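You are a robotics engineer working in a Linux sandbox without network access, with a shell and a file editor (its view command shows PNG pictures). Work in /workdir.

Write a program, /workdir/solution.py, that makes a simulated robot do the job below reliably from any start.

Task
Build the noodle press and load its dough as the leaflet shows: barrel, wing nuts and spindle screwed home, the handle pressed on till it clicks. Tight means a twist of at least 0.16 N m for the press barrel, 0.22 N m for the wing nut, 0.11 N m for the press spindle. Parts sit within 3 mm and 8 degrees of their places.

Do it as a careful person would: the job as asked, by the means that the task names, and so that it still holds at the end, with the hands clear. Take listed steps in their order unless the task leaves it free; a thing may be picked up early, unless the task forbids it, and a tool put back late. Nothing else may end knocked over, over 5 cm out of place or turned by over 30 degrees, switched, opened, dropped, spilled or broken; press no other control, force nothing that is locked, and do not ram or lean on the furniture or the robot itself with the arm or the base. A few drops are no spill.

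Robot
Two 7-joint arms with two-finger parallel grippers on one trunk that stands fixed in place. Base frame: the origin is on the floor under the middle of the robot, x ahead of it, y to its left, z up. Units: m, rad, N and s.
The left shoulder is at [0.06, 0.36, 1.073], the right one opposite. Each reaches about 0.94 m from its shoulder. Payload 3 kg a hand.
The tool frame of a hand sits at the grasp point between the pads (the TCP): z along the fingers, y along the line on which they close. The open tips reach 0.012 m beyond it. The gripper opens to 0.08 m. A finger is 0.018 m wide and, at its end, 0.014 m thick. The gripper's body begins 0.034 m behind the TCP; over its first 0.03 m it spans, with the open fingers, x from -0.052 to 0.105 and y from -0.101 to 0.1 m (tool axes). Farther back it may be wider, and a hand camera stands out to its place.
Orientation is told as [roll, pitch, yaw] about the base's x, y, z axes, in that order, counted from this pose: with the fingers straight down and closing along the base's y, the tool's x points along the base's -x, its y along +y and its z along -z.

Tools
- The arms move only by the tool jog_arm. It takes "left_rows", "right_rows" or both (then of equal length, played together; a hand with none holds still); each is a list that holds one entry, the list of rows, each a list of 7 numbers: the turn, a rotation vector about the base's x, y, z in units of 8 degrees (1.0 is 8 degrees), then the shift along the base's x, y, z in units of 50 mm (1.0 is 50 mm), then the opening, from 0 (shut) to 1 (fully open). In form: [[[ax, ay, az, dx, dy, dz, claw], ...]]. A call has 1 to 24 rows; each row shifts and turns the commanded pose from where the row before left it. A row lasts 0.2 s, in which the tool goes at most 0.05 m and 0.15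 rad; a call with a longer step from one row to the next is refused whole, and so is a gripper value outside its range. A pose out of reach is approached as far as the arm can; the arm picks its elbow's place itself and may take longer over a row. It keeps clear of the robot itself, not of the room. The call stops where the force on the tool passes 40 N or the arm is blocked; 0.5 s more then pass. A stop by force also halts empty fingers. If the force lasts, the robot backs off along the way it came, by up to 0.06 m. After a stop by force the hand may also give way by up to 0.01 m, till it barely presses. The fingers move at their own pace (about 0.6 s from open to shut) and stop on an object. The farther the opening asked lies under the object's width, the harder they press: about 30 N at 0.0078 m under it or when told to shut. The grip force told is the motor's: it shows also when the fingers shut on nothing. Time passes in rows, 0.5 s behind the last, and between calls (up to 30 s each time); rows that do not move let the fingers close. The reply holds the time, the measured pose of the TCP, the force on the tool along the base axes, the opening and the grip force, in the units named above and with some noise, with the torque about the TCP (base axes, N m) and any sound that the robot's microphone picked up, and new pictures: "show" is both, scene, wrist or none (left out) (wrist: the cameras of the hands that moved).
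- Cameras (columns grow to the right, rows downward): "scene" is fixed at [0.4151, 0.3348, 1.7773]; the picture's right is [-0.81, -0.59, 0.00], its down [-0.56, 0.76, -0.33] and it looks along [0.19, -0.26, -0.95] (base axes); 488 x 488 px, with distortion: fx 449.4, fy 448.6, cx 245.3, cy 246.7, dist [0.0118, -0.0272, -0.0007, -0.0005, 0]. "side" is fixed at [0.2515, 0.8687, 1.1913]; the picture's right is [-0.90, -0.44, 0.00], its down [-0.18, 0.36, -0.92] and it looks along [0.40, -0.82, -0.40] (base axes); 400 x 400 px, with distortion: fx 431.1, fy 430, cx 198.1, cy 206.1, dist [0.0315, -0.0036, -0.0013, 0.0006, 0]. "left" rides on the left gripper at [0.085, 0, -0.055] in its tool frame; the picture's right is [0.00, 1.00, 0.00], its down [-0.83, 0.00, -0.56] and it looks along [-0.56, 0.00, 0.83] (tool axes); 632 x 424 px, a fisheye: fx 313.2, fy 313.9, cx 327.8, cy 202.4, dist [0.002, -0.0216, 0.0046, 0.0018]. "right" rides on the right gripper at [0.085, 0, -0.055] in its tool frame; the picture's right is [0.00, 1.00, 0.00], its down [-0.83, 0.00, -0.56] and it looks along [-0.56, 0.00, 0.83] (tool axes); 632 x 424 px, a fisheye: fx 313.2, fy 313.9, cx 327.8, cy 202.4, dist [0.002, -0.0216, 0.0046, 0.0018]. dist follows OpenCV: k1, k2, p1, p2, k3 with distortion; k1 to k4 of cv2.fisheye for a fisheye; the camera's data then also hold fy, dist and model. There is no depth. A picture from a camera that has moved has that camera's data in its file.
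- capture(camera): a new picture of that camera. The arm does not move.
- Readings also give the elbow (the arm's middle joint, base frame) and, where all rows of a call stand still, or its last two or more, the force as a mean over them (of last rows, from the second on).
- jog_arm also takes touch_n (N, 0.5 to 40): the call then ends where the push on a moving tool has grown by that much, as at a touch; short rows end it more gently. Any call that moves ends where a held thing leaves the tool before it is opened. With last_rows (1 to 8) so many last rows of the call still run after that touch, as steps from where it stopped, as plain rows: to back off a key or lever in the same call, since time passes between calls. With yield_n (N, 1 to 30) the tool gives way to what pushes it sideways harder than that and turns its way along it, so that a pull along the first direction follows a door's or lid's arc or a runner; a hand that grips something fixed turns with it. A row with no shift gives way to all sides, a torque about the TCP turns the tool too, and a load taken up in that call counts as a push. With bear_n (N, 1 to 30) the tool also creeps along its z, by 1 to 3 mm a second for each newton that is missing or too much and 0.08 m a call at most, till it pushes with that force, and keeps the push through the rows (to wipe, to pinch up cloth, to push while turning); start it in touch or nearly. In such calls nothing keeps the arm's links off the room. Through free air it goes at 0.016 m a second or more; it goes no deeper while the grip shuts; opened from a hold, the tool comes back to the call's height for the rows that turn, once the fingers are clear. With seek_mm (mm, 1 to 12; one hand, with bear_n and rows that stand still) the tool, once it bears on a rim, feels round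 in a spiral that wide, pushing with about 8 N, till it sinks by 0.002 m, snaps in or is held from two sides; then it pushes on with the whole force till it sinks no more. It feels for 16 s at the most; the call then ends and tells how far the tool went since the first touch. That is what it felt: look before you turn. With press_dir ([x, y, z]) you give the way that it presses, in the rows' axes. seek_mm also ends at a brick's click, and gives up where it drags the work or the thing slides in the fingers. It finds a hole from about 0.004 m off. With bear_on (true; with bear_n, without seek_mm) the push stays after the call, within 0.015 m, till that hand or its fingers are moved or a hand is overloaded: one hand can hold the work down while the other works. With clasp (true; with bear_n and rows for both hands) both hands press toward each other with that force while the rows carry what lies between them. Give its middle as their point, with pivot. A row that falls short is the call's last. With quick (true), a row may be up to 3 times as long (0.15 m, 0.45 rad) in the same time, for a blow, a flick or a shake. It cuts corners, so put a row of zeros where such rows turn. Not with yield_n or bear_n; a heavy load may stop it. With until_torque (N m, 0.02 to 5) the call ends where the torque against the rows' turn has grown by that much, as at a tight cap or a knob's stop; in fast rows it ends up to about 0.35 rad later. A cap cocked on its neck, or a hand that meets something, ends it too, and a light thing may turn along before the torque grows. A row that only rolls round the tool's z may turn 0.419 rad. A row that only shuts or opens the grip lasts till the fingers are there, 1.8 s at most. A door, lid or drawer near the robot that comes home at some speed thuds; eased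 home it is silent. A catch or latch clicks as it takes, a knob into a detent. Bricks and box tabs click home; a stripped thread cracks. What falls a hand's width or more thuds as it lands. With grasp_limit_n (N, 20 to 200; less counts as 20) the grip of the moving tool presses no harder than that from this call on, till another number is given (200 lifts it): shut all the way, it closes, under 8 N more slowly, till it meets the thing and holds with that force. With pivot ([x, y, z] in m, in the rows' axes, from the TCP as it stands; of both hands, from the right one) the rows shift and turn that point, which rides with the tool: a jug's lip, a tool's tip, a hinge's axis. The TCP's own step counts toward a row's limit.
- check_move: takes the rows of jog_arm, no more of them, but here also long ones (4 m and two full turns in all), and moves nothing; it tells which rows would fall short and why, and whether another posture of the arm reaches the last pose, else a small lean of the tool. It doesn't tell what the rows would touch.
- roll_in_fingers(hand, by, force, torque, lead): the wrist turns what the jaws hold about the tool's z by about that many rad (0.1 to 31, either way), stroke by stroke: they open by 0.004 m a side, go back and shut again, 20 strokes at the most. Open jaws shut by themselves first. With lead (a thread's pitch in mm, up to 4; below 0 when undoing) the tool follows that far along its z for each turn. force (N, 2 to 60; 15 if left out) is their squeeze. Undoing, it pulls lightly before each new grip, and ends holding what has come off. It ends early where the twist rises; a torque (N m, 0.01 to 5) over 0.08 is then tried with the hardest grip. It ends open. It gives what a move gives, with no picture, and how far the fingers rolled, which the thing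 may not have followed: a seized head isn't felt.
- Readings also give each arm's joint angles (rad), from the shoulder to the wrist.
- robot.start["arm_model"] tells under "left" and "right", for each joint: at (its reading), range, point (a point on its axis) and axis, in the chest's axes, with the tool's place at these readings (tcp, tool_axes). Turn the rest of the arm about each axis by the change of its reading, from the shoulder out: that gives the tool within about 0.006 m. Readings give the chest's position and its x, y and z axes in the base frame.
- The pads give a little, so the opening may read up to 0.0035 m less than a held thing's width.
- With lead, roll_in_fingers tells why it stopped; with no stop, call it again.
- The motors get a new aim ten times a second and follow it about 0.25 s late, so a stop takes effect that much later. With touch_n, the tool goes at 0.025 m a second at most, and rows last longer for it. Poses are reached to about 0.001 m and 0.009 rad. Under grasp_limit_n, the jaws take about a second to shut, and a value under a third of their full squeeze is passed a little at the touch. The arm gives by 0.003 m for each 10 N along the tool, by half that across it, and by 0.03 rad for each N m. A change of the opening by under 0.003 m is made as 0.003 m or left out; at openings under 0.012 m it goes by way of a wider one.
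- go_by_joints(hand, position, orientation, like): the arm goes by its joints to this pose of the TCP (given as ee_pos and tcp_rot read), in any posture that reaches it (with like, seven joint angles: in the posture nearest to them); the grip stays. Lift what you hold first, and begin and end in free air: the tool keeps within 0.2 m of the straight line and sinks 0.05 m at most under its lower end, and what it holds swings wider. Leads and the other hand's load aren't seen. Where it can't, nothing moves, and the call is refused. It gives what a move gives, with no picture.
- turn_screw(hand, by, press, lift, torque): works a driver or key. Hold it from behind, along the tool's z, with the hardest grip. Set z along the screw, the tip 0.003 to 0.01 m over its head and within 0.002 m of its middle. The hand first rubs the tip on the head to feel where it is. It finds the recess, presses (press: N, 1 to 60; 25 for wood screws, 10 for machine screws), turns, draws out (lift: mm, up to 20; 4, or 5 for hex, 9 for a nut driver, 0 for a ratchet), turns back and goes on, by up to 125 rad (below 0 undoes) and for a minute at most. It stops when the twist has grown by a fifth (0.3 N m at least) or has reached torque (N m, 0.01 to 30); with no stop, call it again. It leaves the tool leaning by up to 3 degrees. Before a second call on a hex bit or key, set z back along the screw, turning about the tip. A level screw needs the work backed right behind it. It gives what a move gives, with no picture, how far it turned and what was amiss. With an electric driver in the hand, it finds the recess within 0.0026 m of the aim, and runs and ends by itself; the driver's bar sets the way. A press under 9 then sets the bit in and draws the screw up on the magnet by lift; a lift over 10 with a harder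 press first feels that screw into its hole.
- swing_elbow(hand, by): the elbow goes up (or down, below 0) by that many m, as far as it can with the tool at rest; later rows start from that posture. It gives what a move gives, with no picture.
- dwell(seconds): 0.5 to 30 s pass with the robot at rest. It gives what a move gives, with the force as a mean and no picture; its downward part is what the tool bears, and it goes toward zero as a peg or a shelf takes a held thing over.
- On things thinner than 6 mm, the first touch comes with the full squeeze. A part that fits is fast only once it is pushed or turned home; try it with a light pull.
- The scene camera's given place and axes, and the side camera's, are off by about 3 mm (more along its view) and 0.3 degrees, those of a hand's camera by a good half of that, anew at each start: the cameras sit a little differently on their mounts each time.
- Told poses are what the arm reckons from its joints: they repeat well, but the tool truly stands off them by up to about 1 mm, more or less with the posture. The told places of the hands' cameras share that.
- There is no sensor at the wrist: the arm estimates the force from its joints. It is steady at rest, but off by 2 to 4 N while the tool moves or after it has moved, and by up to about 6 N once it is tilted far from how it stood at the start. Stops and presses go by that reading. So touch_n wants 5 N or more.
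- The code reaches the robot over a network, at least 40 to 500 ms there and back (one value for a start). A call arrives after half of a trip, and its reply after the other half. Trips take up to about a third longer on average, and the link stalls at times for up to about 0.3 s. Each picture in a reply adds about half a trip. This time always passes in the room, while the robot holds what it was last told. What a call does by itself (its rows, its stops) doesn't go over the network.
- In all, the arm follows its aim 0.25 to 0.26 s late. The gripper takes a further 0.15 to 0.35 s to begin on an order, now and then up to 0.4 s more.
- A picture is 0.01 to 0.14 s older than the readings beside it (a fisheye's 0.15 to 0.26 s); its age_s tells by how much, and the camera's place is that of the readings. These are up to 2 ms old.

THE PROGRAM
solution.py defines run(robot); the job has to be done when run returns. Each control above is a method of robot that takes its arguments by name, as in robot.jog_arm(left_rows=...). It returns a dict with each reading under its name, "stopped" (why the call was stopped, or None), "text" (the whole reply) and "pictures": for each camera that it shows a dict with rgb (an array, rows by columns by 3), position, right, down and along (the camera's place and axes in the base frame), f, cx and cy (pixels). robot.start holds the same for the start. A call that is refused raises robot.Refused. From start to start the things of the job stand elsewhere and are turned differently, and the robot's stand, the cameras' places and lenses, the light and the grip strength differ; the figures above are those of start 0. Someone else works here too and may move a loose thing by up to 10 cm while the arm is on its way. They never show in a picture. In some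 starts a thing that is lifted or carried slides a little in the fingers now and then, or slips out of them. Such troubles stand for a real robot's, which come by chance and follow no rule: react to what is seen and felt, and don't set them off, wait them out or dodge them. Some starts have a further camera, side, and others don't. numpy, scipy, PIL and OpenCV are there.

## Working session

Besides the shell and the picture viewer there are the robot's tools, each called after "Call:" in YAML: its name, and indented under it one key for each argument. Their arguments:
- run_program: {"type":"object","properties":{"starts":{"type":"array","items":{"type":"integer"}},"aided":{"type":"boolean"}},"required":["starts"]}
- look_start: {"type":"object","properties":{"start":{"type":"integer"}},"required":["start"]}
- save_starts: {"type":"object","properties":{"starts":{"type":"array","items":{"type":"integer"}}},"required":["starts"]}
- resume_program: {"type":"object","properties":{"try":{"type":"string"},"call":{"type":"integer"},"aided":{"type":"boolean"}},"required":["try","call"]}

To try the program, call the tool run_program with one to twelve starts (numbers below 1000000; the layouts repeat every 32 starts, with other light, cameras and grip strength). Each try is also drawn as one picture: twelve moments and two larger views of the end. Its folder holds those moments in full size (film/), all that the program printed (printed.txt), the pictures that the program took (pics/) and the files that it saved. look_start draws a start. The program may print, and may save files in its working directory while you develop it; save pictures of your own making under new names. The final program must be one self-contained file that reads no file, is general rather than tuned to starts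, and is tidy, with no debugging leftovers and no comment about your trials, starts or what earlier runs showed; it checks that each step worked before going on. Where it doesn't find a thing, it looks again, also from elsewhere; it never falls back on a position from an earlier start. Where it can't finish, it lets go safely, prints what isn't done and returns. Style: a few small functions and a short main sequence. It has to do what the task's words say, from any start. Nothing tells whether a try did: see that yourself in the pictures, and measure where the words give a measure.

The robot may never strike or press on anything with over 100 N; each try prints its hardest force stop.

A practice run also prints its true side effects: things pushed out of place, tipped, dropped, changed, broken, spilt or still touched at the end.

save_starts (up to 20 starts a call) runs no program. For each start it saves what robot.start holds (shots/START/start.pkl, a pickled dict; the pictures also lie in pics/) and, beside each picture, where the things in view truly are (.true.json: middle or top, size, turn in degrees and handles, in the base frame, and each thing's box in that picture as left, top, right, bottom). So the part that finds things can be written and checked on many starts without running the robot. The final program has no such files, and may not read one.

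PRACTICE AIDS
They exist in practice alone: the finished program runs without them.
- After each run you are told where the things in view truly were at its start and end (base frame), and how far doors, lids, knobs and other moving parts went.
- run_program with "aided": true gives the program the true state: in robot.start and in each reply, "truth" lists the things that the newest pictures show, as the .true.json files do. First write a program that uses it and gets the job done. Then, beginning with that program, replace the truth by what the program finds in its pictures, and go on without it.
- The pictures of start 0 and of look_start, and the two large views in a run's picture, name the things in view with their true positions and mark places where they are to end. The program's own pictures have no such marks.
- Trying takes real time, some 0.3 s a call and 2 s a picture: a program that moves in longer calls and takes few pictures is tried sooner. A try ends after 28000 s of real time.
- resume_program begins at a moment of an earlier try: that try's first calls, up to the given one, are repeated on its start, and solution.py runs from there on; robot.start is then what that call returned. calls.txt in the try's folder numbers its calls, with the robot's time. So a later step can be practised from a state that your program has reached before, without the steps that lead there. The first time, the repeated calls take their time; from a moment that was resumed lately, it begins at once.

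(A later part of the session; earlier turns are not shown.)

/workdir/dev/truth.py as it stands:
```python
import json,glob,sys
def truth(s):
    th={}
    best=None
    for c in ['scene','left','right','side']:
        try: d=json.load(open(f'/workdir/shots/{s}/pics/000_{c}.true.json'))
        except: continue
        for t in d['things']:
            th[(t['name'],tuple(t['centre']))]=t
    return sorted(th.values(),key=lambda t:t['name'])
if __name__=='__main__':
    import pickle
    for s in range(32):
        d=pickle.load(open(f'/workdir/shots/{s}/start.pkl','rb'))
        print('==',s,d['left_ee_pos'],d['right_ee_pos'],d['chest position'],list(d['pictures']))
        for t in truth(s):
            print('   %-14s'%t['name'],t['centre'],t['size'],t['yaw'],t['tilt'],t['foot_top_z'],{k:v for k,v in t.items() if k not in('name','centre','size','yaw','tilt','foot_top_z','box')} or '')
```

View /workdir/view/s0_left.png

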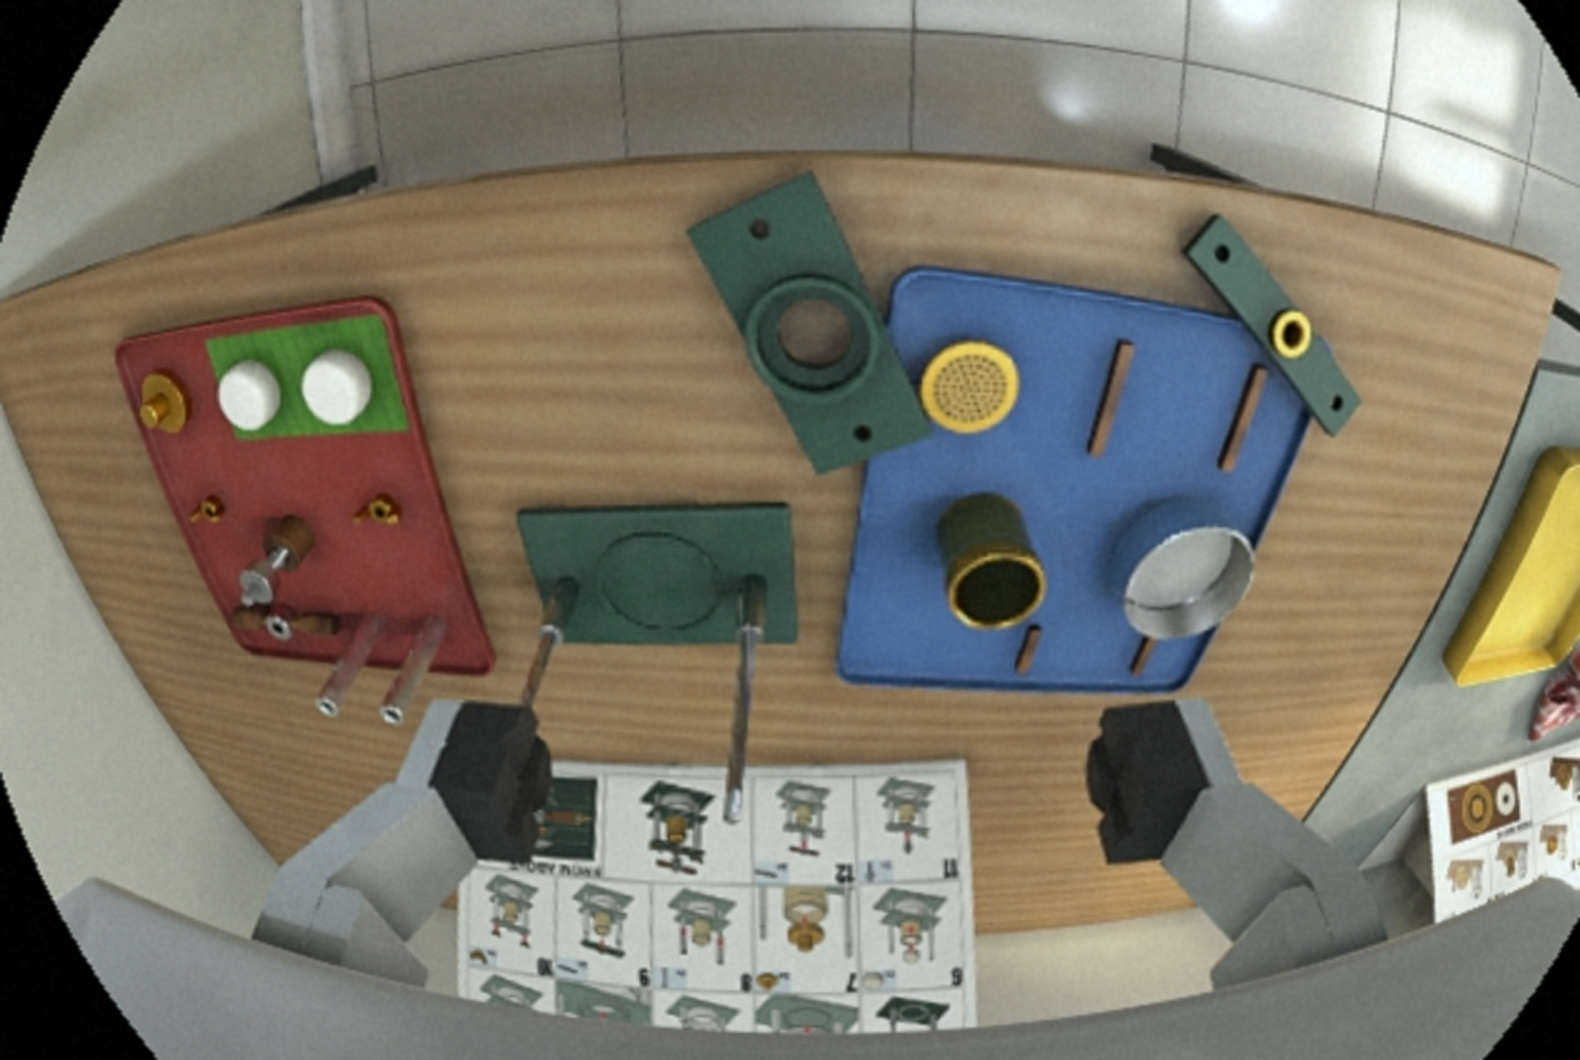

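View /workdir/view/s0_side.png

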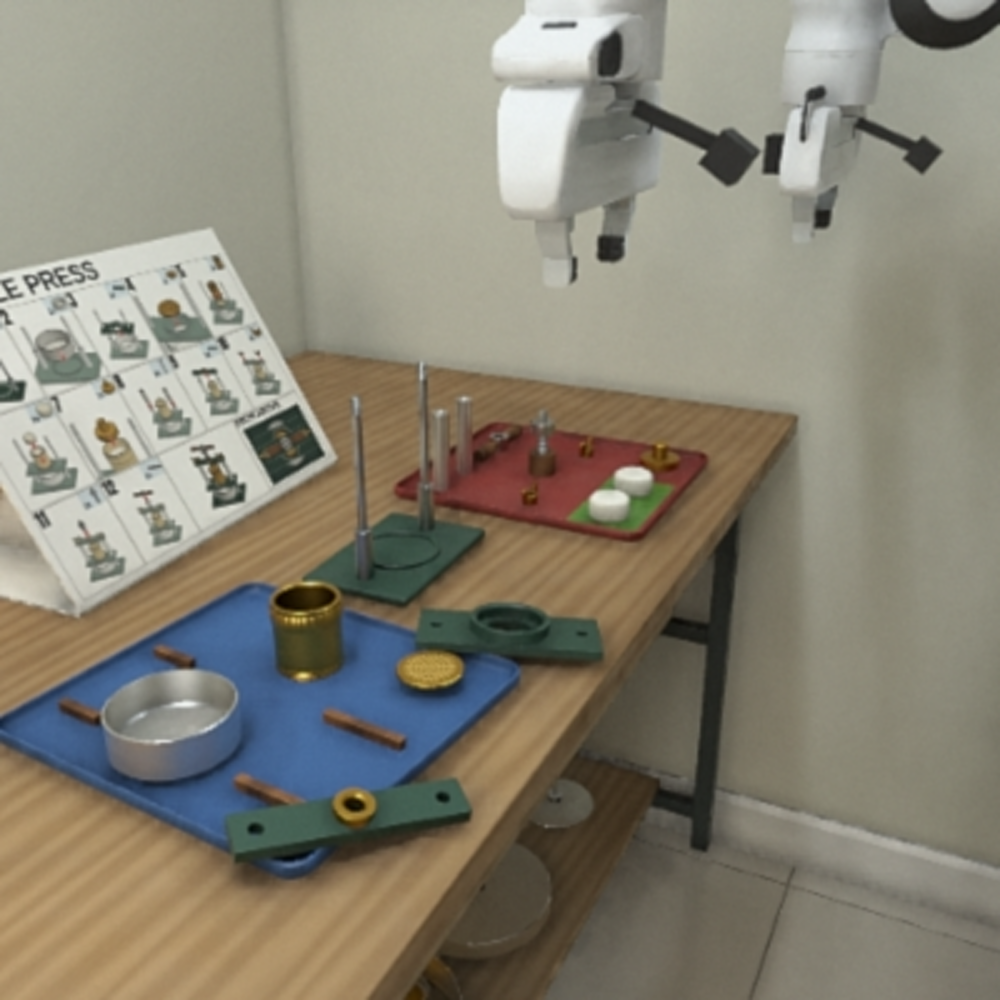

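```bash
cd /workdir; cat > dev/summ.py <<'E'
import pickle,sys
sys.path.insert(0,'dev')
from truth import truth
for s in range(32):
    d=pickle.load(open(f'/workdir/shots/{s}/start.pkl','rb'))
    T=truth(s)
    def g(n):
        t=[t for t in T if t['name']==n]
        if not t: return '---'
        t=t[0]
        return '%.3f %6.3f %.3f y%4d t%2d'%(*t['centre'],t['yaw'],t['tilt'])
    print('%2d'%s,'side' if 'side' in d['pictures'] else '    ','ST',g('press stand')[:-4],'| CR',g('barrel cradle'),'| BR',g('press bridge'),'| BA',g('press barrel')[:-4],'| SP',g('press spindle')[:-4], len(T))
names=set()
for s in range(32):
    for t in truth(s): names.add((t['name'],tuple(t['size'])))
for n in sorted(names): print(n)
E
python3 dev/summ.py
```

```text
 0 side ST 0.747  0.067 0.832 y -88 | CR 0.582  0.164 0.758 y  25 t 7 | BR 0.566  0.423 0.762 y  51 t14 | BA 0.711  0.264 0.774 y -96 | SP 0.715 -0.205 0.782 y -90 16
 1 side ST 0.662  0.059 0.832 y -66 | CR 0.474  0.181 0.760 y -44 t 8 | BR 0.713  0.293 0.762 y 106 t 0 | BA 0.604  0.280 0.774 y -86 | SP 0.615 -0.205 0.782 y -90 16
 2 side ST 0.778 -0.028 0.832 y -82 | CR 0.645  0.281 0.762 y 146 t 0 | BR 0.925  0.333 0.755 y 101 t30 | BA 0.788  0.173 0.774 y -84 | SP 0.765 -0.305 0.782 y -90 16
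 3 side ST 0.721  0.039 0.832 y -86 | CR 0.512  0.283 0.762 y  63 t 0 | BR 0.554  0.128 0.758 y 163 t13 | BA 0.659  0.226 0.774 y -88 | SP 0.665 -0.255 0.782 y -90 16
 4 side ST 0.798 -0.041 0.832 y -88 | CR 0.623  0.082 0.759 y -61 t 7 | BR 0.878  0.157 0.762 y  57 t 0 | BA 0.759  0.192 0.774 y -88 | SP 0.765 -0.305 0.782 y -90 16
 5 side ST 0.526  0.063 0.832 y -95 | CR 0.402  0.374 0.762 y -90 t 0 | BR 0.488  0.496 0.749 y-176 t 0 | BA 0.500  0.275 0.774 y -90 | SP 0.515 -0.205 0.782 y -90 16
 6 side ST 0.662 -0.015 0.832 y -75 | CR 0.477  0.267 0.762 y -62 t 0 | BR 0.692  0.285 0.762 y -91 t 0 | BA 0.598  0.187 0.774 y -91 | SP 0.615 -0.305 0.782 y -90 16
 7 side ST 0.559  0.067 0.832 y -75 | CR 0.387  0.096 0.749 y-166 t 0 | BR 0.694  0.447 0.757 y-143 t 7 | BA 0.525  0.289 0.774 y -90 | SP 0.523 -0.208 0.782 y -87 16
 8 side ST 0.698  0.077 0.832 y -95 | CR 0.589  0.390 0.762 y -88 t 0 | BR 0.779  0.396 0.762 y -88 t 0 | BA 0.690  0.293 0.774 y -88 | SP 0.663 -0.209 0.782 y -88 16
 9 side ST 0.760  0.075 0.832 y-115 | CR 0.597  0.408 0.762 y -81 t 0 | BR 0.893  0.419 0.749 y  69 t 0 | BA 0.710  0.284 0.774 y -92 | SP 0.715 -0.205 0.782 y -90 16
10 side ST 0.669  0.055 0.832 y -98 | CR 0.538  0.475 0.762 y 175 t 0 | BR 0.775  0.266 0.762 y-106 t 0 | BA 0.658  0.274 0.774 y -95 | SP 0.665 -0.205 0.782 y -90 16
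11 side ST 0.774  0.049 0.832 y-104 | CR 0.612  0.368 0.762 y -90 t 0 | BR 0.830  0.378 0.762 y -81 t 0 | BA 0.709  0.267 0.774 y -90 | SP 0.710 -0.205 0.782 y -91 16
12 side ST 0.616  0.070 0.832 y-107 | CR 0.496  0.474 0.762 y -97 t 0 | BR 0.755  0.380 0.762 y 127 t 0 | BA 0.639  0.311 0.774 y -88 | SP 0.615 -0.205 0.782 y -90 16
13 side ST 0.660  0.071 0.832 y -73 | CR 0.570  0.486 0.762 y  74 t 0 | BR 0.801  0.447 0.762 y  55 t 0 | BA 0.641  0.293 0.774 y-101 | SP 0.665 -0.205 0.782 y -90 16
14 side ST 0.682  0.077 0.832 y -94 | CR 0.498  0.416 0.762 y  45 t 0 | BR 0.747  0.397 0.762 y  98 t 0 | BA 0.611  0.278 0.774 y -95 | SP 0.615 -0.205 0.782 y -90 16
15 side ST 0.611  0.080 0.832 y -96 | CR 0.484  0.202 0.761 y -82 t10 | BR 0.730  0.408 0.762 y -69 t 0 | BA 0.634  0.287 0.774 y -82 | SP 0.614 -0.210 0.782 y -95 16
16 side ST 0.691  0.085 0.832 y -78 | CR 0.567  0.495 0.762 y-113 t 9 | BR 0.795  0.401 0.762 y  71 t 0 | BA 0.663  0.284 0.774 y -96 | SP 0.665 -0.205 0.782 y -90 16
17 side ST 0.784  0.067 0.832 y -88 | CR 0.620  0.376 0.762 y -88 t 0 | BR 0.612  0.178 0.749 y-174 t 0 | BA 0.720  0.280 0.774 y -88 | SP 0.708 -0.206 0.782 y -90 16
18 side ST 0.741  0.051 0.832 y -71 | CR 0.592  0.474 0.762 y  66 t 0 | BR 0.866  0.447 0.760 y 176 t 9 | BA 0.704  0.292 0.774 y -95 | SP 0.714 -0.205 0.782 y -91 16
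19 side ST 0.684  0.060 0.832 y -97 | CR 0.532  0.078 0.749 y  96 t 0 | BR 0.752  0.272 0.760 y  80 t20 | BA 0.610  0.277 0.774 y -87 | SP 0.615 -0.205 0.782 y -90 16
20 side ST 0.681  0.074 0.832 y -98 | CR 0.582  0.379 0.762 y -87 t 0 | BR 0.820  0.421 0.760 y  69 t15 | BA 0.684  0.283 0.774 y -87 | SP 0.665 -0.205 0.782 y -90 16
21 side ST 0.526  0.055 0.832 y -80 | CR 0.412  0.389 0.762 y-124 t 0 | BR 0.459  0.196 0.755 y -12 t31 | BA 0.511  0.276 0.774 y-102 | SP 0.515 -0.205 0.782 y -90 16
22 side ST 0.667  0.061 0.832 y -81 | CR 0.485  0.138 0.749 y   5 t 0 | BR 0.774  0.454 0.758 y 158 t 7 | BA 0.617  0.278 0.774 y -89 | SP 0.620 -0.208 0.782 y -90 16
23 side ST 0.580  0.080 0.832 y-106 | CR 0.393  0.054 0.749 y  50 t 0 | BR 0.626  0.375 0.762 y  96 t 0 | BA 0.541  0.297 0.774 y -85 | SP 0.515 -0.205 0.782 y -90 16
24 side ST 0.768  0.073 0.832 y -99 | CR 0.561  0.385 0.762 y  72 t 0 | BR 0.862  0.444 0.759 y -39 t 9 | BA 0.708  0.281 0.774 y -91 | SP 0.715 -0.205 0.782 y -90 16
25 side ST 0.774  0.078 0.832 y -81 | CR 0.579  0.370 0.762 y 131 t 0 | BR 0.846  0.444 0.761 y 160 t 9 | BA 0.714  0.270 0.774 y -87 | SP 0.715 -0.205 0.782 y -90 16
26 side ST 0.651  0.060 0.832 y-110 | CR 0.533  0.387 0.762 y -93 t 0 | BR 0.780  0.424 0.755 y -92 t29 | BA 0.626  0.283 0.774 y -93 | SP 0.615 -0.205 0.782 y -90 16
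27 side ST 0.675  0.051 0.832 y -88 | CR 0.456  0.430 0.759 y  86 t14 | BR 0.749  0.413 0.762 y -88 t 0 | BA 0.609  0.255 0.774 y -97 | SP 0.615 -0.205 0.782 y -90 16
28 side ST 0.669  0.037 0.832 y -92 | CR 0.494  0.104 0.749 y 161 t 0 | BR 0.502  0.344 0.762 y -55 t 0 | BA 0.638  0.269 0.774 y -87 | SP 0.615 -0.205 0.782 y -90 16
29 side ST 0.633  0.069 0.832 y -70 | CR 0.501  0.369 0.762 y -81 t 0 | BR 0.734  0.435 0.758 y  93 t25 | BA 0.611  0.285 0.774 y -81 | SP 0.615 -0.205 0.782 y -90 16
30 side ST 0.725 -0.011 0.832 y -95 | CR 0.635  0.283 0.762 y -89 t 0 | BR 0.917  0.325 0.749 y-120 t 0 | BA 0.735  0.186 0.774 y -89 | SP 0.718 -0.307 0.782 y -97 16
31 side ST 0.570  0.053 0.832 y -81 | CR 0.402  0.443 0.762 y 114 t 0 | BR 0.623  0.333 0.762 y -99 t 0 | BA 0.505  0.260 0.774 y -94 | SP 0.515 -0.205 0.782 y -90 16
('barrel cradle', (0.15, 0.068, 0.019))
('blue tray', (0.27, 0.29, 0.013))
('dough lump', (0.043, 0.043, 0.024))
('noodle bowl', (0.09, 0.09, 0.036))
('noodle disc', (0.053, 0.053, 0.004))
('press barrel', (0.057, 0.057, 0.06))
('press bridge', (0.15, 0.03, 0.018))
('press handle', (0.112, 0.024, 0.018))
('press piston', (0.046, 0.046, 0.029))
('press spindle', (0.028, 0.028, 0.076))
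('press stand', (0.17, 0.11, 0.184))
('red tray', (0.26, 0.29, 0.03))
('spacer tube', (0.018, 0.018, 0.09))
('wing nut', (0.036, 0.017, 0.021))
```

```bash
cd /workdir; python3 -c "
import cv2,numpy as np
for k in range(2):
    ims=[cv2.resize(cv2.imread(f'shots/{s}/pics/000_scene.png'),(400,400)) for s in range(16*k,16*k+16)]
    for i,im in enumerate(ims): cv2.putText(im,str(16*k+i),(5,20),0,0.7,(0,255,255),2)
    cv2.imwrite(f'view/scenes{k}.png',np.vstack([np.hstack(ims[4*r:4*r+4]) for r in range(4)]))
"
```

```text
(no output)
```

View /workdir/view/scenes0.png

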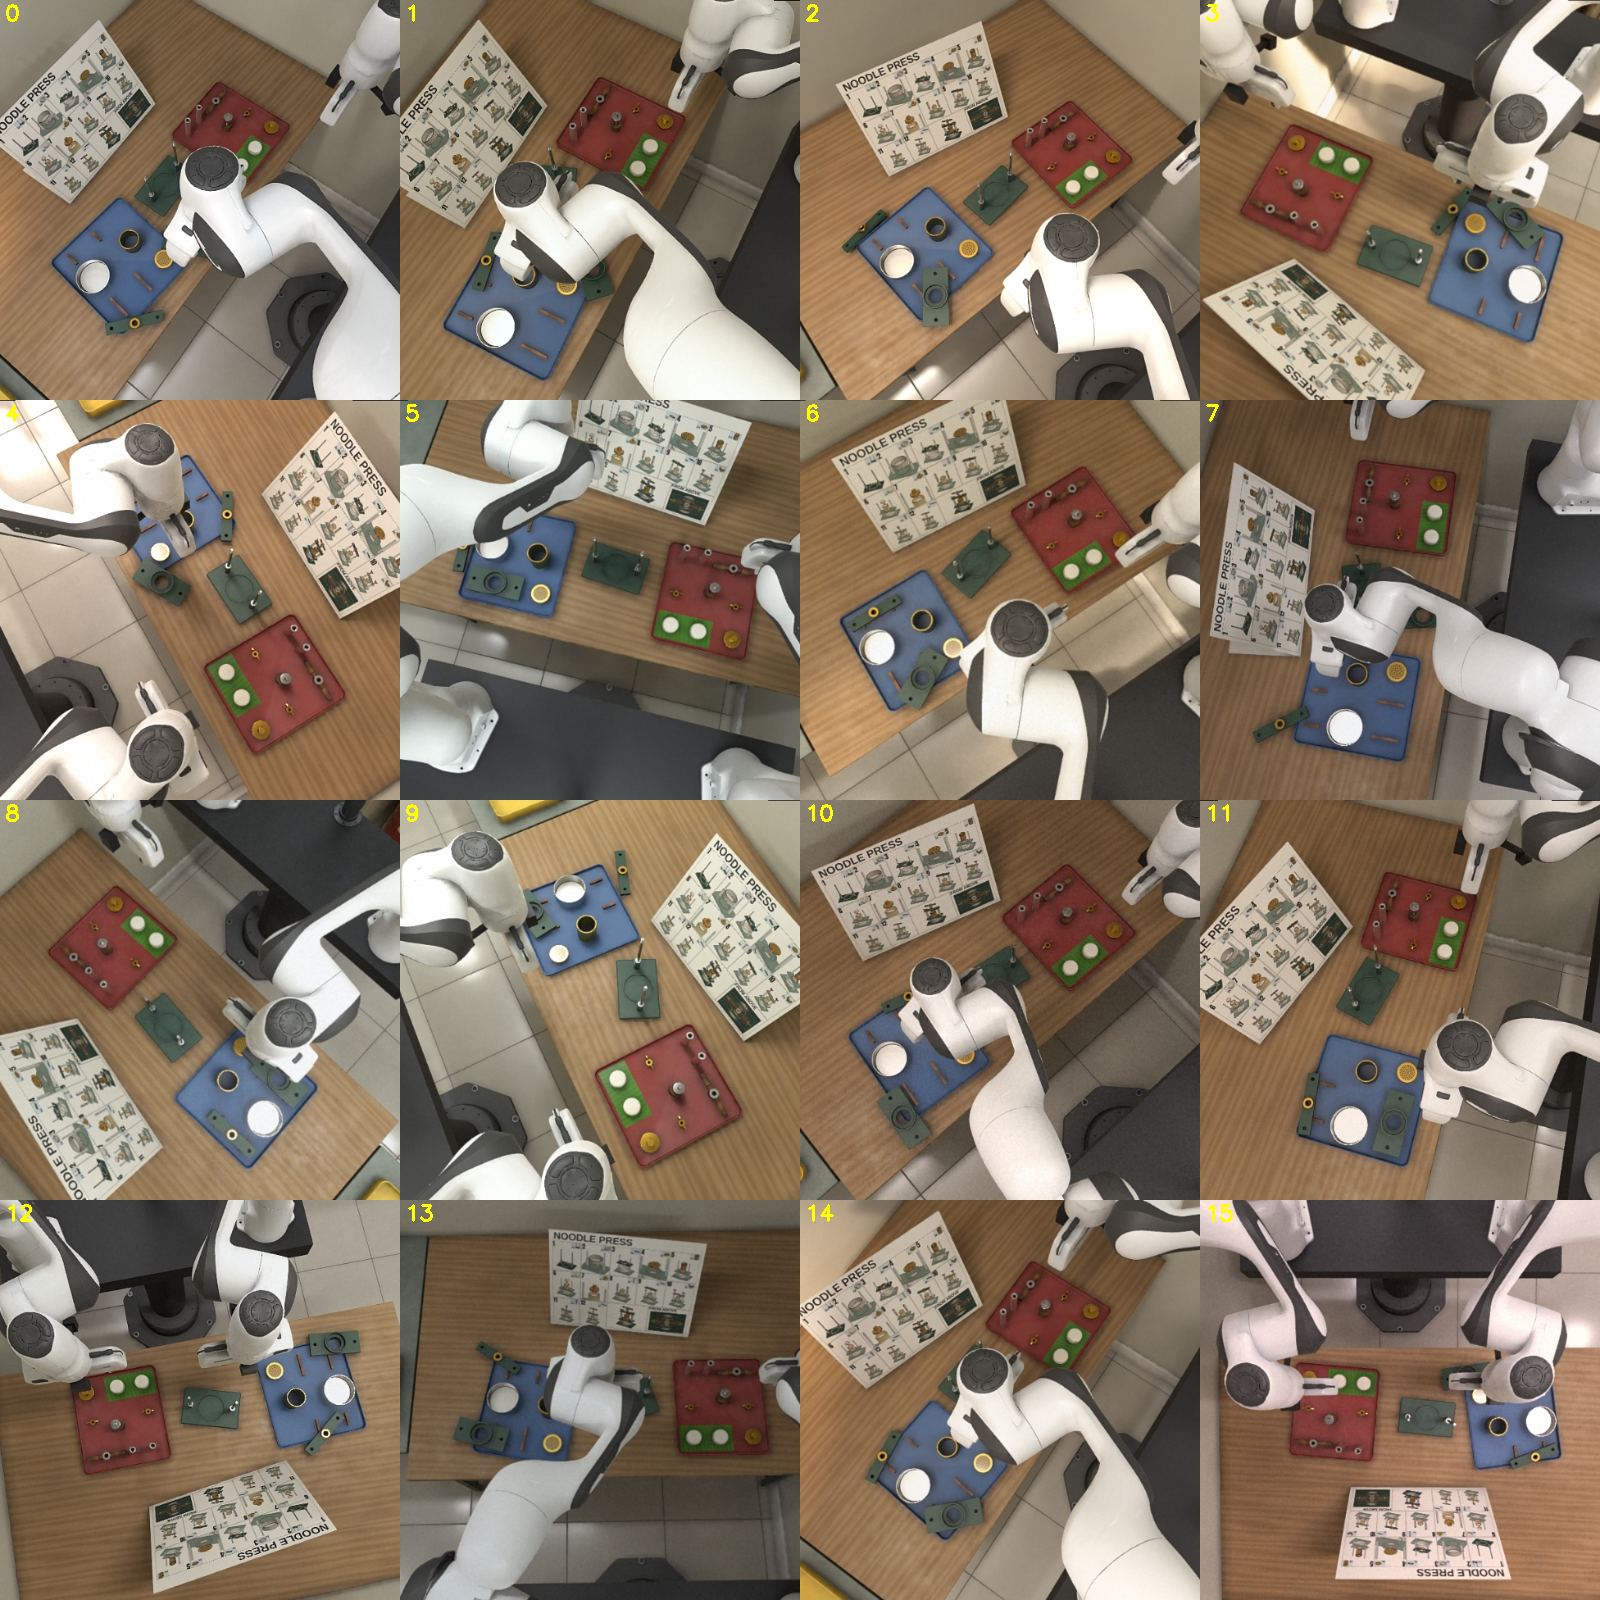

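```bash
cd /workdir; cat > dev/geo.py <<'E'
import numpy as np, cv2, json, pickle
from scipy.spatial.transform import Rotation as Rot
def load_pic(path):
    c=json.load(open(path.replace('.png','.json')))
    c={k:(np.array(v) if isinstance(v,list) else v) for k,v in c.items()}
    c['rgb']=cv2.imread(path)[:,:,::-1].copy()
    return c
def axes(c):
    M=np.array([c['right'],c['down'],c['along']],float)
    u,_,vt=np.linalg.svd(M); return u@vt
def project(c,P):
    P=np.asarray(P,float); q=(P-c['position'])@axes(c).T
    k=c['dist']
    if c['model']=='fisheye':
        r=np.hypot(q[...,0],q[...,1]); th=np.arctan2(r,q[...,2]); t2=th*th
        d=th*(1+t2*(k[0]+t2*(k[1]+t2*(k[2]+t2*k[3]))))/np.maximum(r,1e-12)
        x,y=q[...,0]*d,q[...,1]*d
    else:
        a,b=q[...,0]/q[...,2],q[...,1]/q[...,2]; r2=a*a+b*b; g=1+r2*(k[0]+r2*(k[1]+r2*k[4]))
        x=a*g+2*k[2]*a*b+k[3]*(r2+2*a*a); y=b*g+k[2]*(r2+2*b*b)+2*k[3]*a*b
    return np.stack([c['f']*x+c['cx'],c['fy']*y+c['cy']],-1)
def ray(c,uv):
    uv=np.asarray(uv,float); K=np.array([[c['f'],0,c['cx']],[0,c['fy'],c['cy']],[0,0,1]])
    k=np.array(c['dist'],float)
    if c['model']=='fisheye':
        x=(uv[...,0]-c['cx'])/c['f']; y=(uv[...,1]-c['cy'])/c['fy']; d=np.hypot(x,y); th=d.copy()
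        for _ in range(8):
            t2=th*th; th=d/(1+t2*(k[0]+t2*(k[1]+t2*(k[2]+t2*k[3]))))
        s=np.sin(th)/np.maximum(d,1e-12); q=np.stack([x*s,y*s,np.cos(th)],-1)
    else:
        p=cv2.undistortPoints(uv.reshape(-1,1,2),K,k).reshape(uv.shape); q=np.concatenate([p,np.ones(p.shape[:-1]+(1,))],-1); q/=np.linalg.norm(q,axis=-1,keepdims=True)
    return q@axes(c)
def on_z(c,uv,z):
    d=ray(c,uv); return c['position']+d*((z-c['position'][2])/d[...,2:3])
def tri(obs):
    A=np.zeros((3,3));b=np.zeros(3)
    for c,uv in obs:
        d=ray(c,uv);M=np.eye(3)-np.outer(d,d);A+=M;b+=M@c['position']
    return np.linalg.solve(A,b)
def ortho(c,origin,ex,ey,w,h,res,interp=cv2.INTER_CUBIC):
    u,v=np.meshgrid((np.arange(w)-w/2)*res,(np.arange(h)-h/2)*res)
    P=np.asarray(origin)+u[...,None]*np.asarray(ex)+v[...,None]*np.asarray(ey)
    m=project(c,P).astype(np.float32)
    return cv2.remap(c['rgb'],m[...,0],m[...,1],interp)
def virt(c,target,up,half,n=600):
    "pinhole view aimed at target; half = half width in metres at target"
    target=np.asarray(target,float); a=target-c['position']; a/=np.linalg.norm(a)
    r=np.cross(a,up); r/=np.linalg.norm(r); d=np.cross(a,r)
    return ortho(c,target,r,d,n,n,2*half/n)
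def save(name,rgb): cv2.imwrite('/workdir/view/'+name,np.ascontiguousarray(rgb[:,:,::-1]))
E
python3 - <<'E'
import sys; sys.path.insert(0,'/workdir/dev')
from geo import *
a=load_pic('shots/5/pics/000_scene.png'); b=load_pic('shots/5/pics/000_side.png')
save('t.png',np.hstack([cv2.resize(a['rgb'],(732,732)),cv2.resize(b['rgb'],(732,732))]))
E
```

```text
(no output)
```

View /workdir/view/t.png

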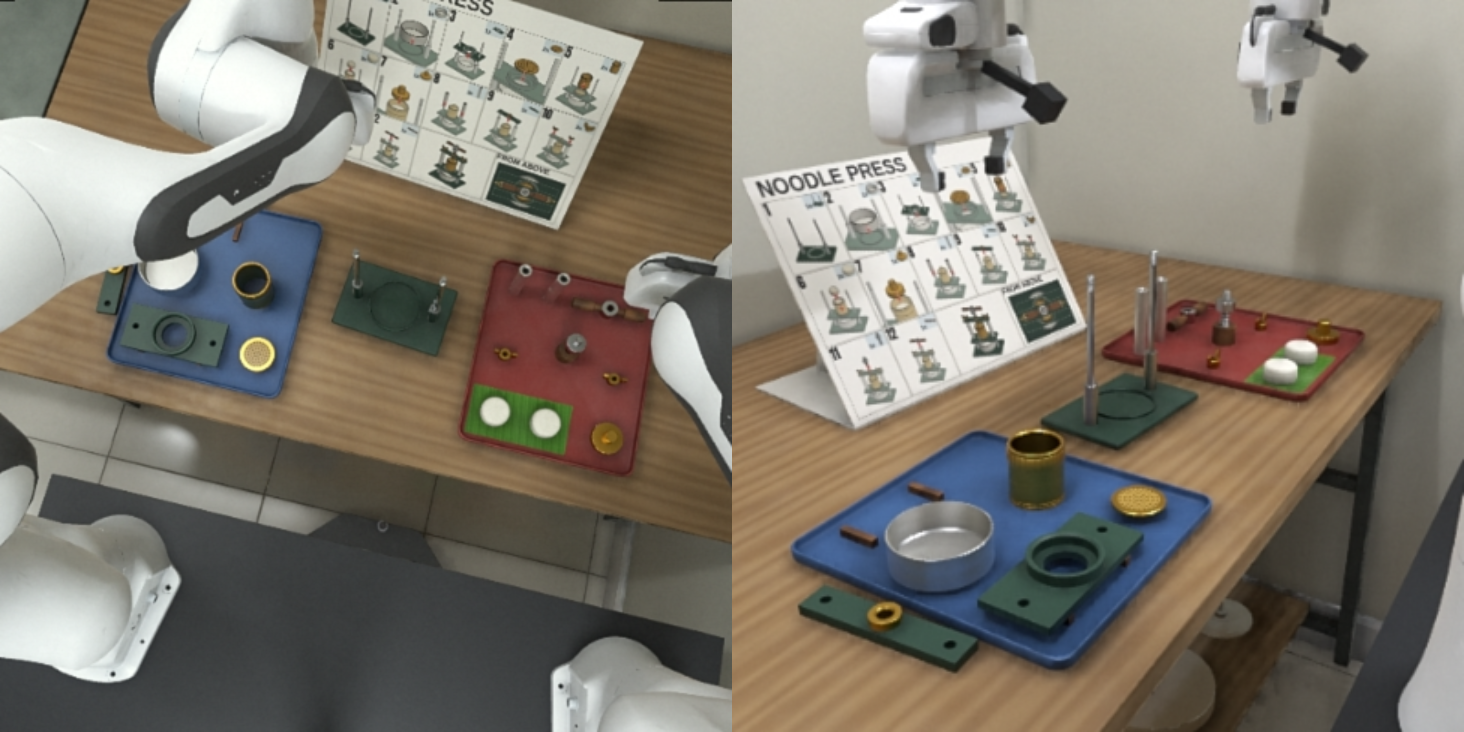

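```bash
cd /workdir; python3 - <<'E'
import sys; sys.path.insert(0,'/workdir/dev')
from geo import *
a=load_pic('shots/5/pics/000_scene.png'); b=load_pic('shots/5/pics/000_side.png')
br=tri([(a,np.array([558,228])/1.5),(b,np.array([1086-732,330])/1.83)]);print(br)
print(on_z(a,np.array([558,228])/1.5,0.742))
bl=on_z(b,np.array([855-732,428])/1.83,0.742);print(bl)
print(tri([(a,np.array([644,40])/1.5),(b,np.array([1013-732,140])/1.83)]))
print(tri([(a,np.array([358,25])/1.5),(b,np.array([815-732,250])/1.83)]))
print(tri([(a,np.array([520,75])/1.5),(b,np.array([962-732,200])/1.83)]))
E
```

```text
[ 0.71432281 -0.16052397  0.73707545]
[ 0.7108111  -0.16001578  0.742     ]
[0.76195517 0.25680779 0.742     ]
[ 0.85532989 -0.17944787  0.99901062]
[0.85937573 0.19605313 0.91972809]
[ 0.8261592  -0.03616648  0.93687577]
```

```bash
cd /workdir; cat > solution.py <<'E'
import numpy as np, os, sys
from scipy.spatial.transform import Rotation as Rot
R0=np.diag([-1.,1,-1])
def rot(rpy): return Rot.from_euler('xyz',rpy).as_matrix()@R0
class Arm:
    def __init__(s,robot,name):
        s.robot,s.name,s.r=robot,name,robot.start; s.claw=1.0
    @property
    def p(s): return np.array(s.r[s.name+'_ee_pos'])
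    @property
    def R(s): return rot(s.r[s.name+'_tcp_rot'])
    def go(s,p,R,**k):
        d=np.asarray(p)-s.p; w=Rot.from_matrix(R@s.R.T).as_rotvec()
        n=int(max(1,np.ceil(np.linalg.norm(d)/0.04),np.ceil(np.linalg.norm(w)/0.13)))
        rows=[[*(w/n/np.radians(8)),*(d/n/0.05),s.claw]]*n
        for i in range(0,n,24):
            s.r=s.robot.jog_arm(**{s.name+'_rows':[[[float(x) for x in r] for r in rows[i:i+24]]]},**k)
        print(s.name,np.round(p,4),s.p,s.r[s.name+'_tcp_rot'],s.r['stopped'])
def run(robot):
    print(os.getcwd(),os.listdir('.'),os.path.exists('/workdir/dev'),sys.version)
    L=Arm(robot,'left');Rr=Arm(robot,'right')
    Rr.go([0.4,-0.45,1.05],R0)
    br=np.array([0.711,-0.160,0.742]);bl=np.array([0.762,0.257,0.742]);up=np.array([0.144,-0.019,0.257])
    R=rot([0,-0.45,-0.12]); cam=np.array([0.085,0,-0.055]); along=R@np.array([-0.56,0,0.83])
    L.go(L.p+[0,0,0.05],R)
    for v,us in [(0.72,[0.1,0.3,0.5,0.7,0.9]),(0.44,[0.9,0.7,0.5,0.3,0.1]),(0.17,[0.1,0.3,0.55,0.85])]:
        for u in us:
            t=bl+(br-bl)*u+up*v
            L.go(t-along*0.135-R@cam,R)
            r=robot.capture(camera='left')
    print(r['text']); print(L.r['text']); print(list(r))
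E
```

```text
(no output)
```

Call:
run_program:
  starts: [5]

```text
start 5: the program ran to its end; ended at 27 s after 30 calls; force stops 0; side effects: none; picture: runs/003_start5/film.png
truly, at the start (base frame, m): press stand middle [0.526, 0.063, 0.832], turned -95.0 degrees; noodle bowl middle [0.505, 0.41, 0.762], turned -90.0 degrees; barrel cradle middle [0.402, 0.374, 0.762], turned -90.0 degrees; noodle disc middle [0.403, 0.246, 0.755], turned -90.0 degrees; press piston middle [0.4, -0.285, 0.758], turned -90.0 degrees; press bridge middle [0.488, 0.496, 0.749], turned -176.0 degrees; dough lump middle [0.4, -0.117, 0.756], turned -90.0 degrees; spacer tube middle [0.595, -0.11, 0.789], turned -90.0 degrees; dough lump middle [0.4, -0.192, 0.756], turned -90.0 degrees; spacer tube middle [0.595, -0.165, 0.789], turned -90.0 degrees; press barrel middle [0.5, 0.275, 0.774], turned -90.0 degrees; wing nut middle [0.49, -0.115, 0.754], turned -90.0 degrees; wing nut middle [0.49, -0.28, 0.754], turned -90.0 degrees; press spindle middle [0.515, -0.205, 0.782], turned -90.0 degrees; press handle middle [0.595, -0.255, 0.753], turned -90.0 degrees; red tray middle [0.495, -0.2, 0.755], turned -90.0 degrees
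truly, at the end (base frame, m): press stand middle [0.526, 0.063, 0.832], turned -95.0 degrees; noodle bowl middle [0.505, 0.41, 0.762], turned -90.0 degrees; barrel cradle middle [0.402, 0.374, 0.762], turned -90.0 degrees; noodle disc middle [0.403, 0.246, 0.755], turned -90.0 degrees; press piston middle [0.4, -0.285, 0.758], turned -90.0 degrees; press bridge middle [0.488, 0.496, 0.749], turned -176.0 degrees; dough lump middle [0.4, -0.117, 0.756], turned -90.0 degrees; spacer tube middle [0.595, -0.11, 0.789], turned -90.0 degrees; dough lump middle [0.4, -0.192, 0.756], turned -90.0 degrees; spacer tube middle [0.595, -0.165, 0.789], turned -90.0 degrees; press barrel middle [0.5, 0.275, 0.774], turned -90.0 degrees; wing nut middle [0.49, -0.115, 0.754], turned -90.0 degrees; wing nut middle [0.49, -0.28, 0.754], turned -90.0 degrees; press spindle middle [0.515, -0.205, 0.782], turned -90.0 degrees; press handle middle [0.595, -0.255, 0.753], turned -90.0 degrees; leaflet middle [0.83, 0.04, 0.873], turned -97.0 degrees
/workdir/runs/003_start5 ['.link', 'solution.py', 'printed.txt', 'pics'] True 3.13.15 (main, Aug  5 2026, 12:25:43) [GCC 15.3.0]
right [ 0.4  -0.45  1.05] [ 0.3991 -0.4507  1.05  ] [0.002, -0.004, 0.002] None
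left [0.61   0.2207 1.0904] [0.6101 0.2209 1.0907] [0.001, -0.449, -0.12] None
left [0.8443 0.2036 0.9825] [0.8442 0.2028 0.9827] [0.0, -0.445, -0.119] None
left [0.8341 0.1202 0.9825] [0.835  0.1207 0.9817] [0.004, -0.454, -0.12] None
left [0.8239 0.0368 0.9825] [0.8232 0.0361 0.9825] [0.0, -0.452, -0.121] None
left [ 0.8137 -0.0466  0.9825] [ 0.8142 -0.0463  0.9822] [-0.002, -0.452, -0.121] None
left [ 0.8035 -0.13    0.9825] [ 0.8053 -0.1056  0.9829] [-0.005, -0.45, -0.119] None
left [ 0.7632 -0.1247  0.9105] [ 0.7632 -0.1245  0.9104] [0.004, -0.45, -0.121] None
left [ 0.7734 -0.0413  0.9105] [ 0.7728 -0.0412  0.9106] [-0.004, -0.448, -0.12] None
left [0.7836 0.0421 0.9105] [0.7839 0.042  0.9106] [-0.005, -0.448, -0.12] None
left [0.7938 0.1255 0.9105] [0.7937 0.125  0.9103] [0.002, -0.45, -0.119] None
left [0.804  0.2089 0.9105] [0.8047 0.2083 0.9108] [0.004, -0.452, -0.119] None
left [0.7651 0.214  0.8411] [0.7643 0.2147 0.8413] [0.004, -0.452, -0.119] None
left [0.7549 0.1306 0.8411] [0.7551 0.1323 0.8402] [0.002, -0.45, -0.124] None
left [0.7422 0.0264 0.8411] [0.7422 0.0253 0.842 ] [-0.002, -0.444, -0.122] None
left [ 0.7269 -0.0987  0.8411] [ 0.7271 -0.0982  0.8408] [0.002, -0.452, -0.122] None
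taken
time: 26.4
left_ee_pos: [0.7271, -0.0982, 0.8408]
left_tcp_rot: [0.002, -0.452, -0.122]
left_force: [-1.2, 2.5, 3.4]
left_wrist_torque: [-0.34, 0.03, -0.09]
left_gripper_width: 0.08
left_grip_force: 0.0
left_joint angles: [0.737, 0.963, -0.161, 1.328, -0.218, 0.476, 0.724]
left_elbow: [0.2959, 0.1639, 1.1861]
right_ee_pos: [0.4002, -0.4502, 1.0504]
right_tcp_rot: [-0.002, -0.002, 0.0]
right_force: [0.1, 0.3, -1.3]
right_wrist_torque: [0.03, -0.1, 0.08]
right_gripper_width: 0.08
right_grip_force: 0.1
right_joint angles: [-0.086, -0.604, -0.166, 2.698, -0.11, 1.042, -0.169]
right_elbow: [-0.053, -0.364, 1.3789]
left joints allow a turn about the tool's z of: [4.712, -1.745]
chest position: [-0.0001, -0.0, 1.0729]
chest axes: [[1.0, 0.0, 0.0], [0.0, 1.0, -0.0001], [0.0, 0.0001, 1.0]]
['stopped', 'text', 'taken', 'pictures']
```

```bash
cd /workdir; ls runs/003_start5 runs/003_start5/pics | head -60; head -8 runs/003_start5/calls.txt; python3 - <<'E'
import sys,glob; sys.path.insert(0,'/workdir/dev')
from geo import *
fs=sorted(glob.glob('runs/003_start5/pics/*_left.png'))
br=np.array([0.711,-0.160,0.742]);bl=np.array([0.762,0.257,0.742]);up=np.array([0.144,-0.019,0.257])
ex=(br-bl)/np.linalg.norm(br-bl); ey=-up/np.linalg.norm(up)
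T=[(u,v) for v,us in [(0.72,[0.1,0.3,0.5,0.7,0.9]),(0.44,[0.9,0.7,0.5,0.3,0.1]),(0.17,[0.1,0.3,0.55,0.85])] for u in us]
fs=fs[-14:]
ims=[ortho(load_pic(f),bl+(br-bl)*u+up*v,ex,ey,500,500,0.00021) for f,(u,v) in zip(fs,T)]
ims=ims[:5]+ims[5:10][::-1]+ims[10:]
save('leaf_a.png',np.vstack([np.hstack(ims[0:3]),np.hstack(ims[3:6])]))
save('leaf_b.png',np.vstack([np.hstack(ims[6:9]),np.hstack(ims[9:12])]))
ims=[ortho(load_pic(f),bl+(br-bl)*u+up*v,ex,ey,700,600,0.0002) for f,(u,v) in list(zip(fs,T))[-2:]]
save('leaf_c.png',np.hstack(ims))
E
```

```text
runs/003_start5:
calls.txt
film
film.png
pics
printed.txt
solution.py

runs/003_start5/pics:
000_left.json
000_left.png
000_right.json
000_right.png
000_scene.json
000_scene.png
000_side.json
000_side.png
005_left.json
005_left.png
007_left.json
007_left.png
009_left.json
009_left.png
011_left.json
011_left.png
014_left.json
014_left.png
016_left.json
016_left.png
018_left.json
018_left.png
020_left.json
020_left.png
023_left.json
023_left.png
025_left.json
025_left.png
027_left.json
027_left.png
030_left.json
030_left.png
032_left.json
032_left.png
034_left.json
034_left.png
1 1.6 s jog_arm
2 3.1 s jog_arm
3 5.1 s jog_arm
4 5.3 s capture
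5 6.6 s jog_arm
6 6.7 s capture
7 8.2 s jog_arm
8 8.3 s capture
```

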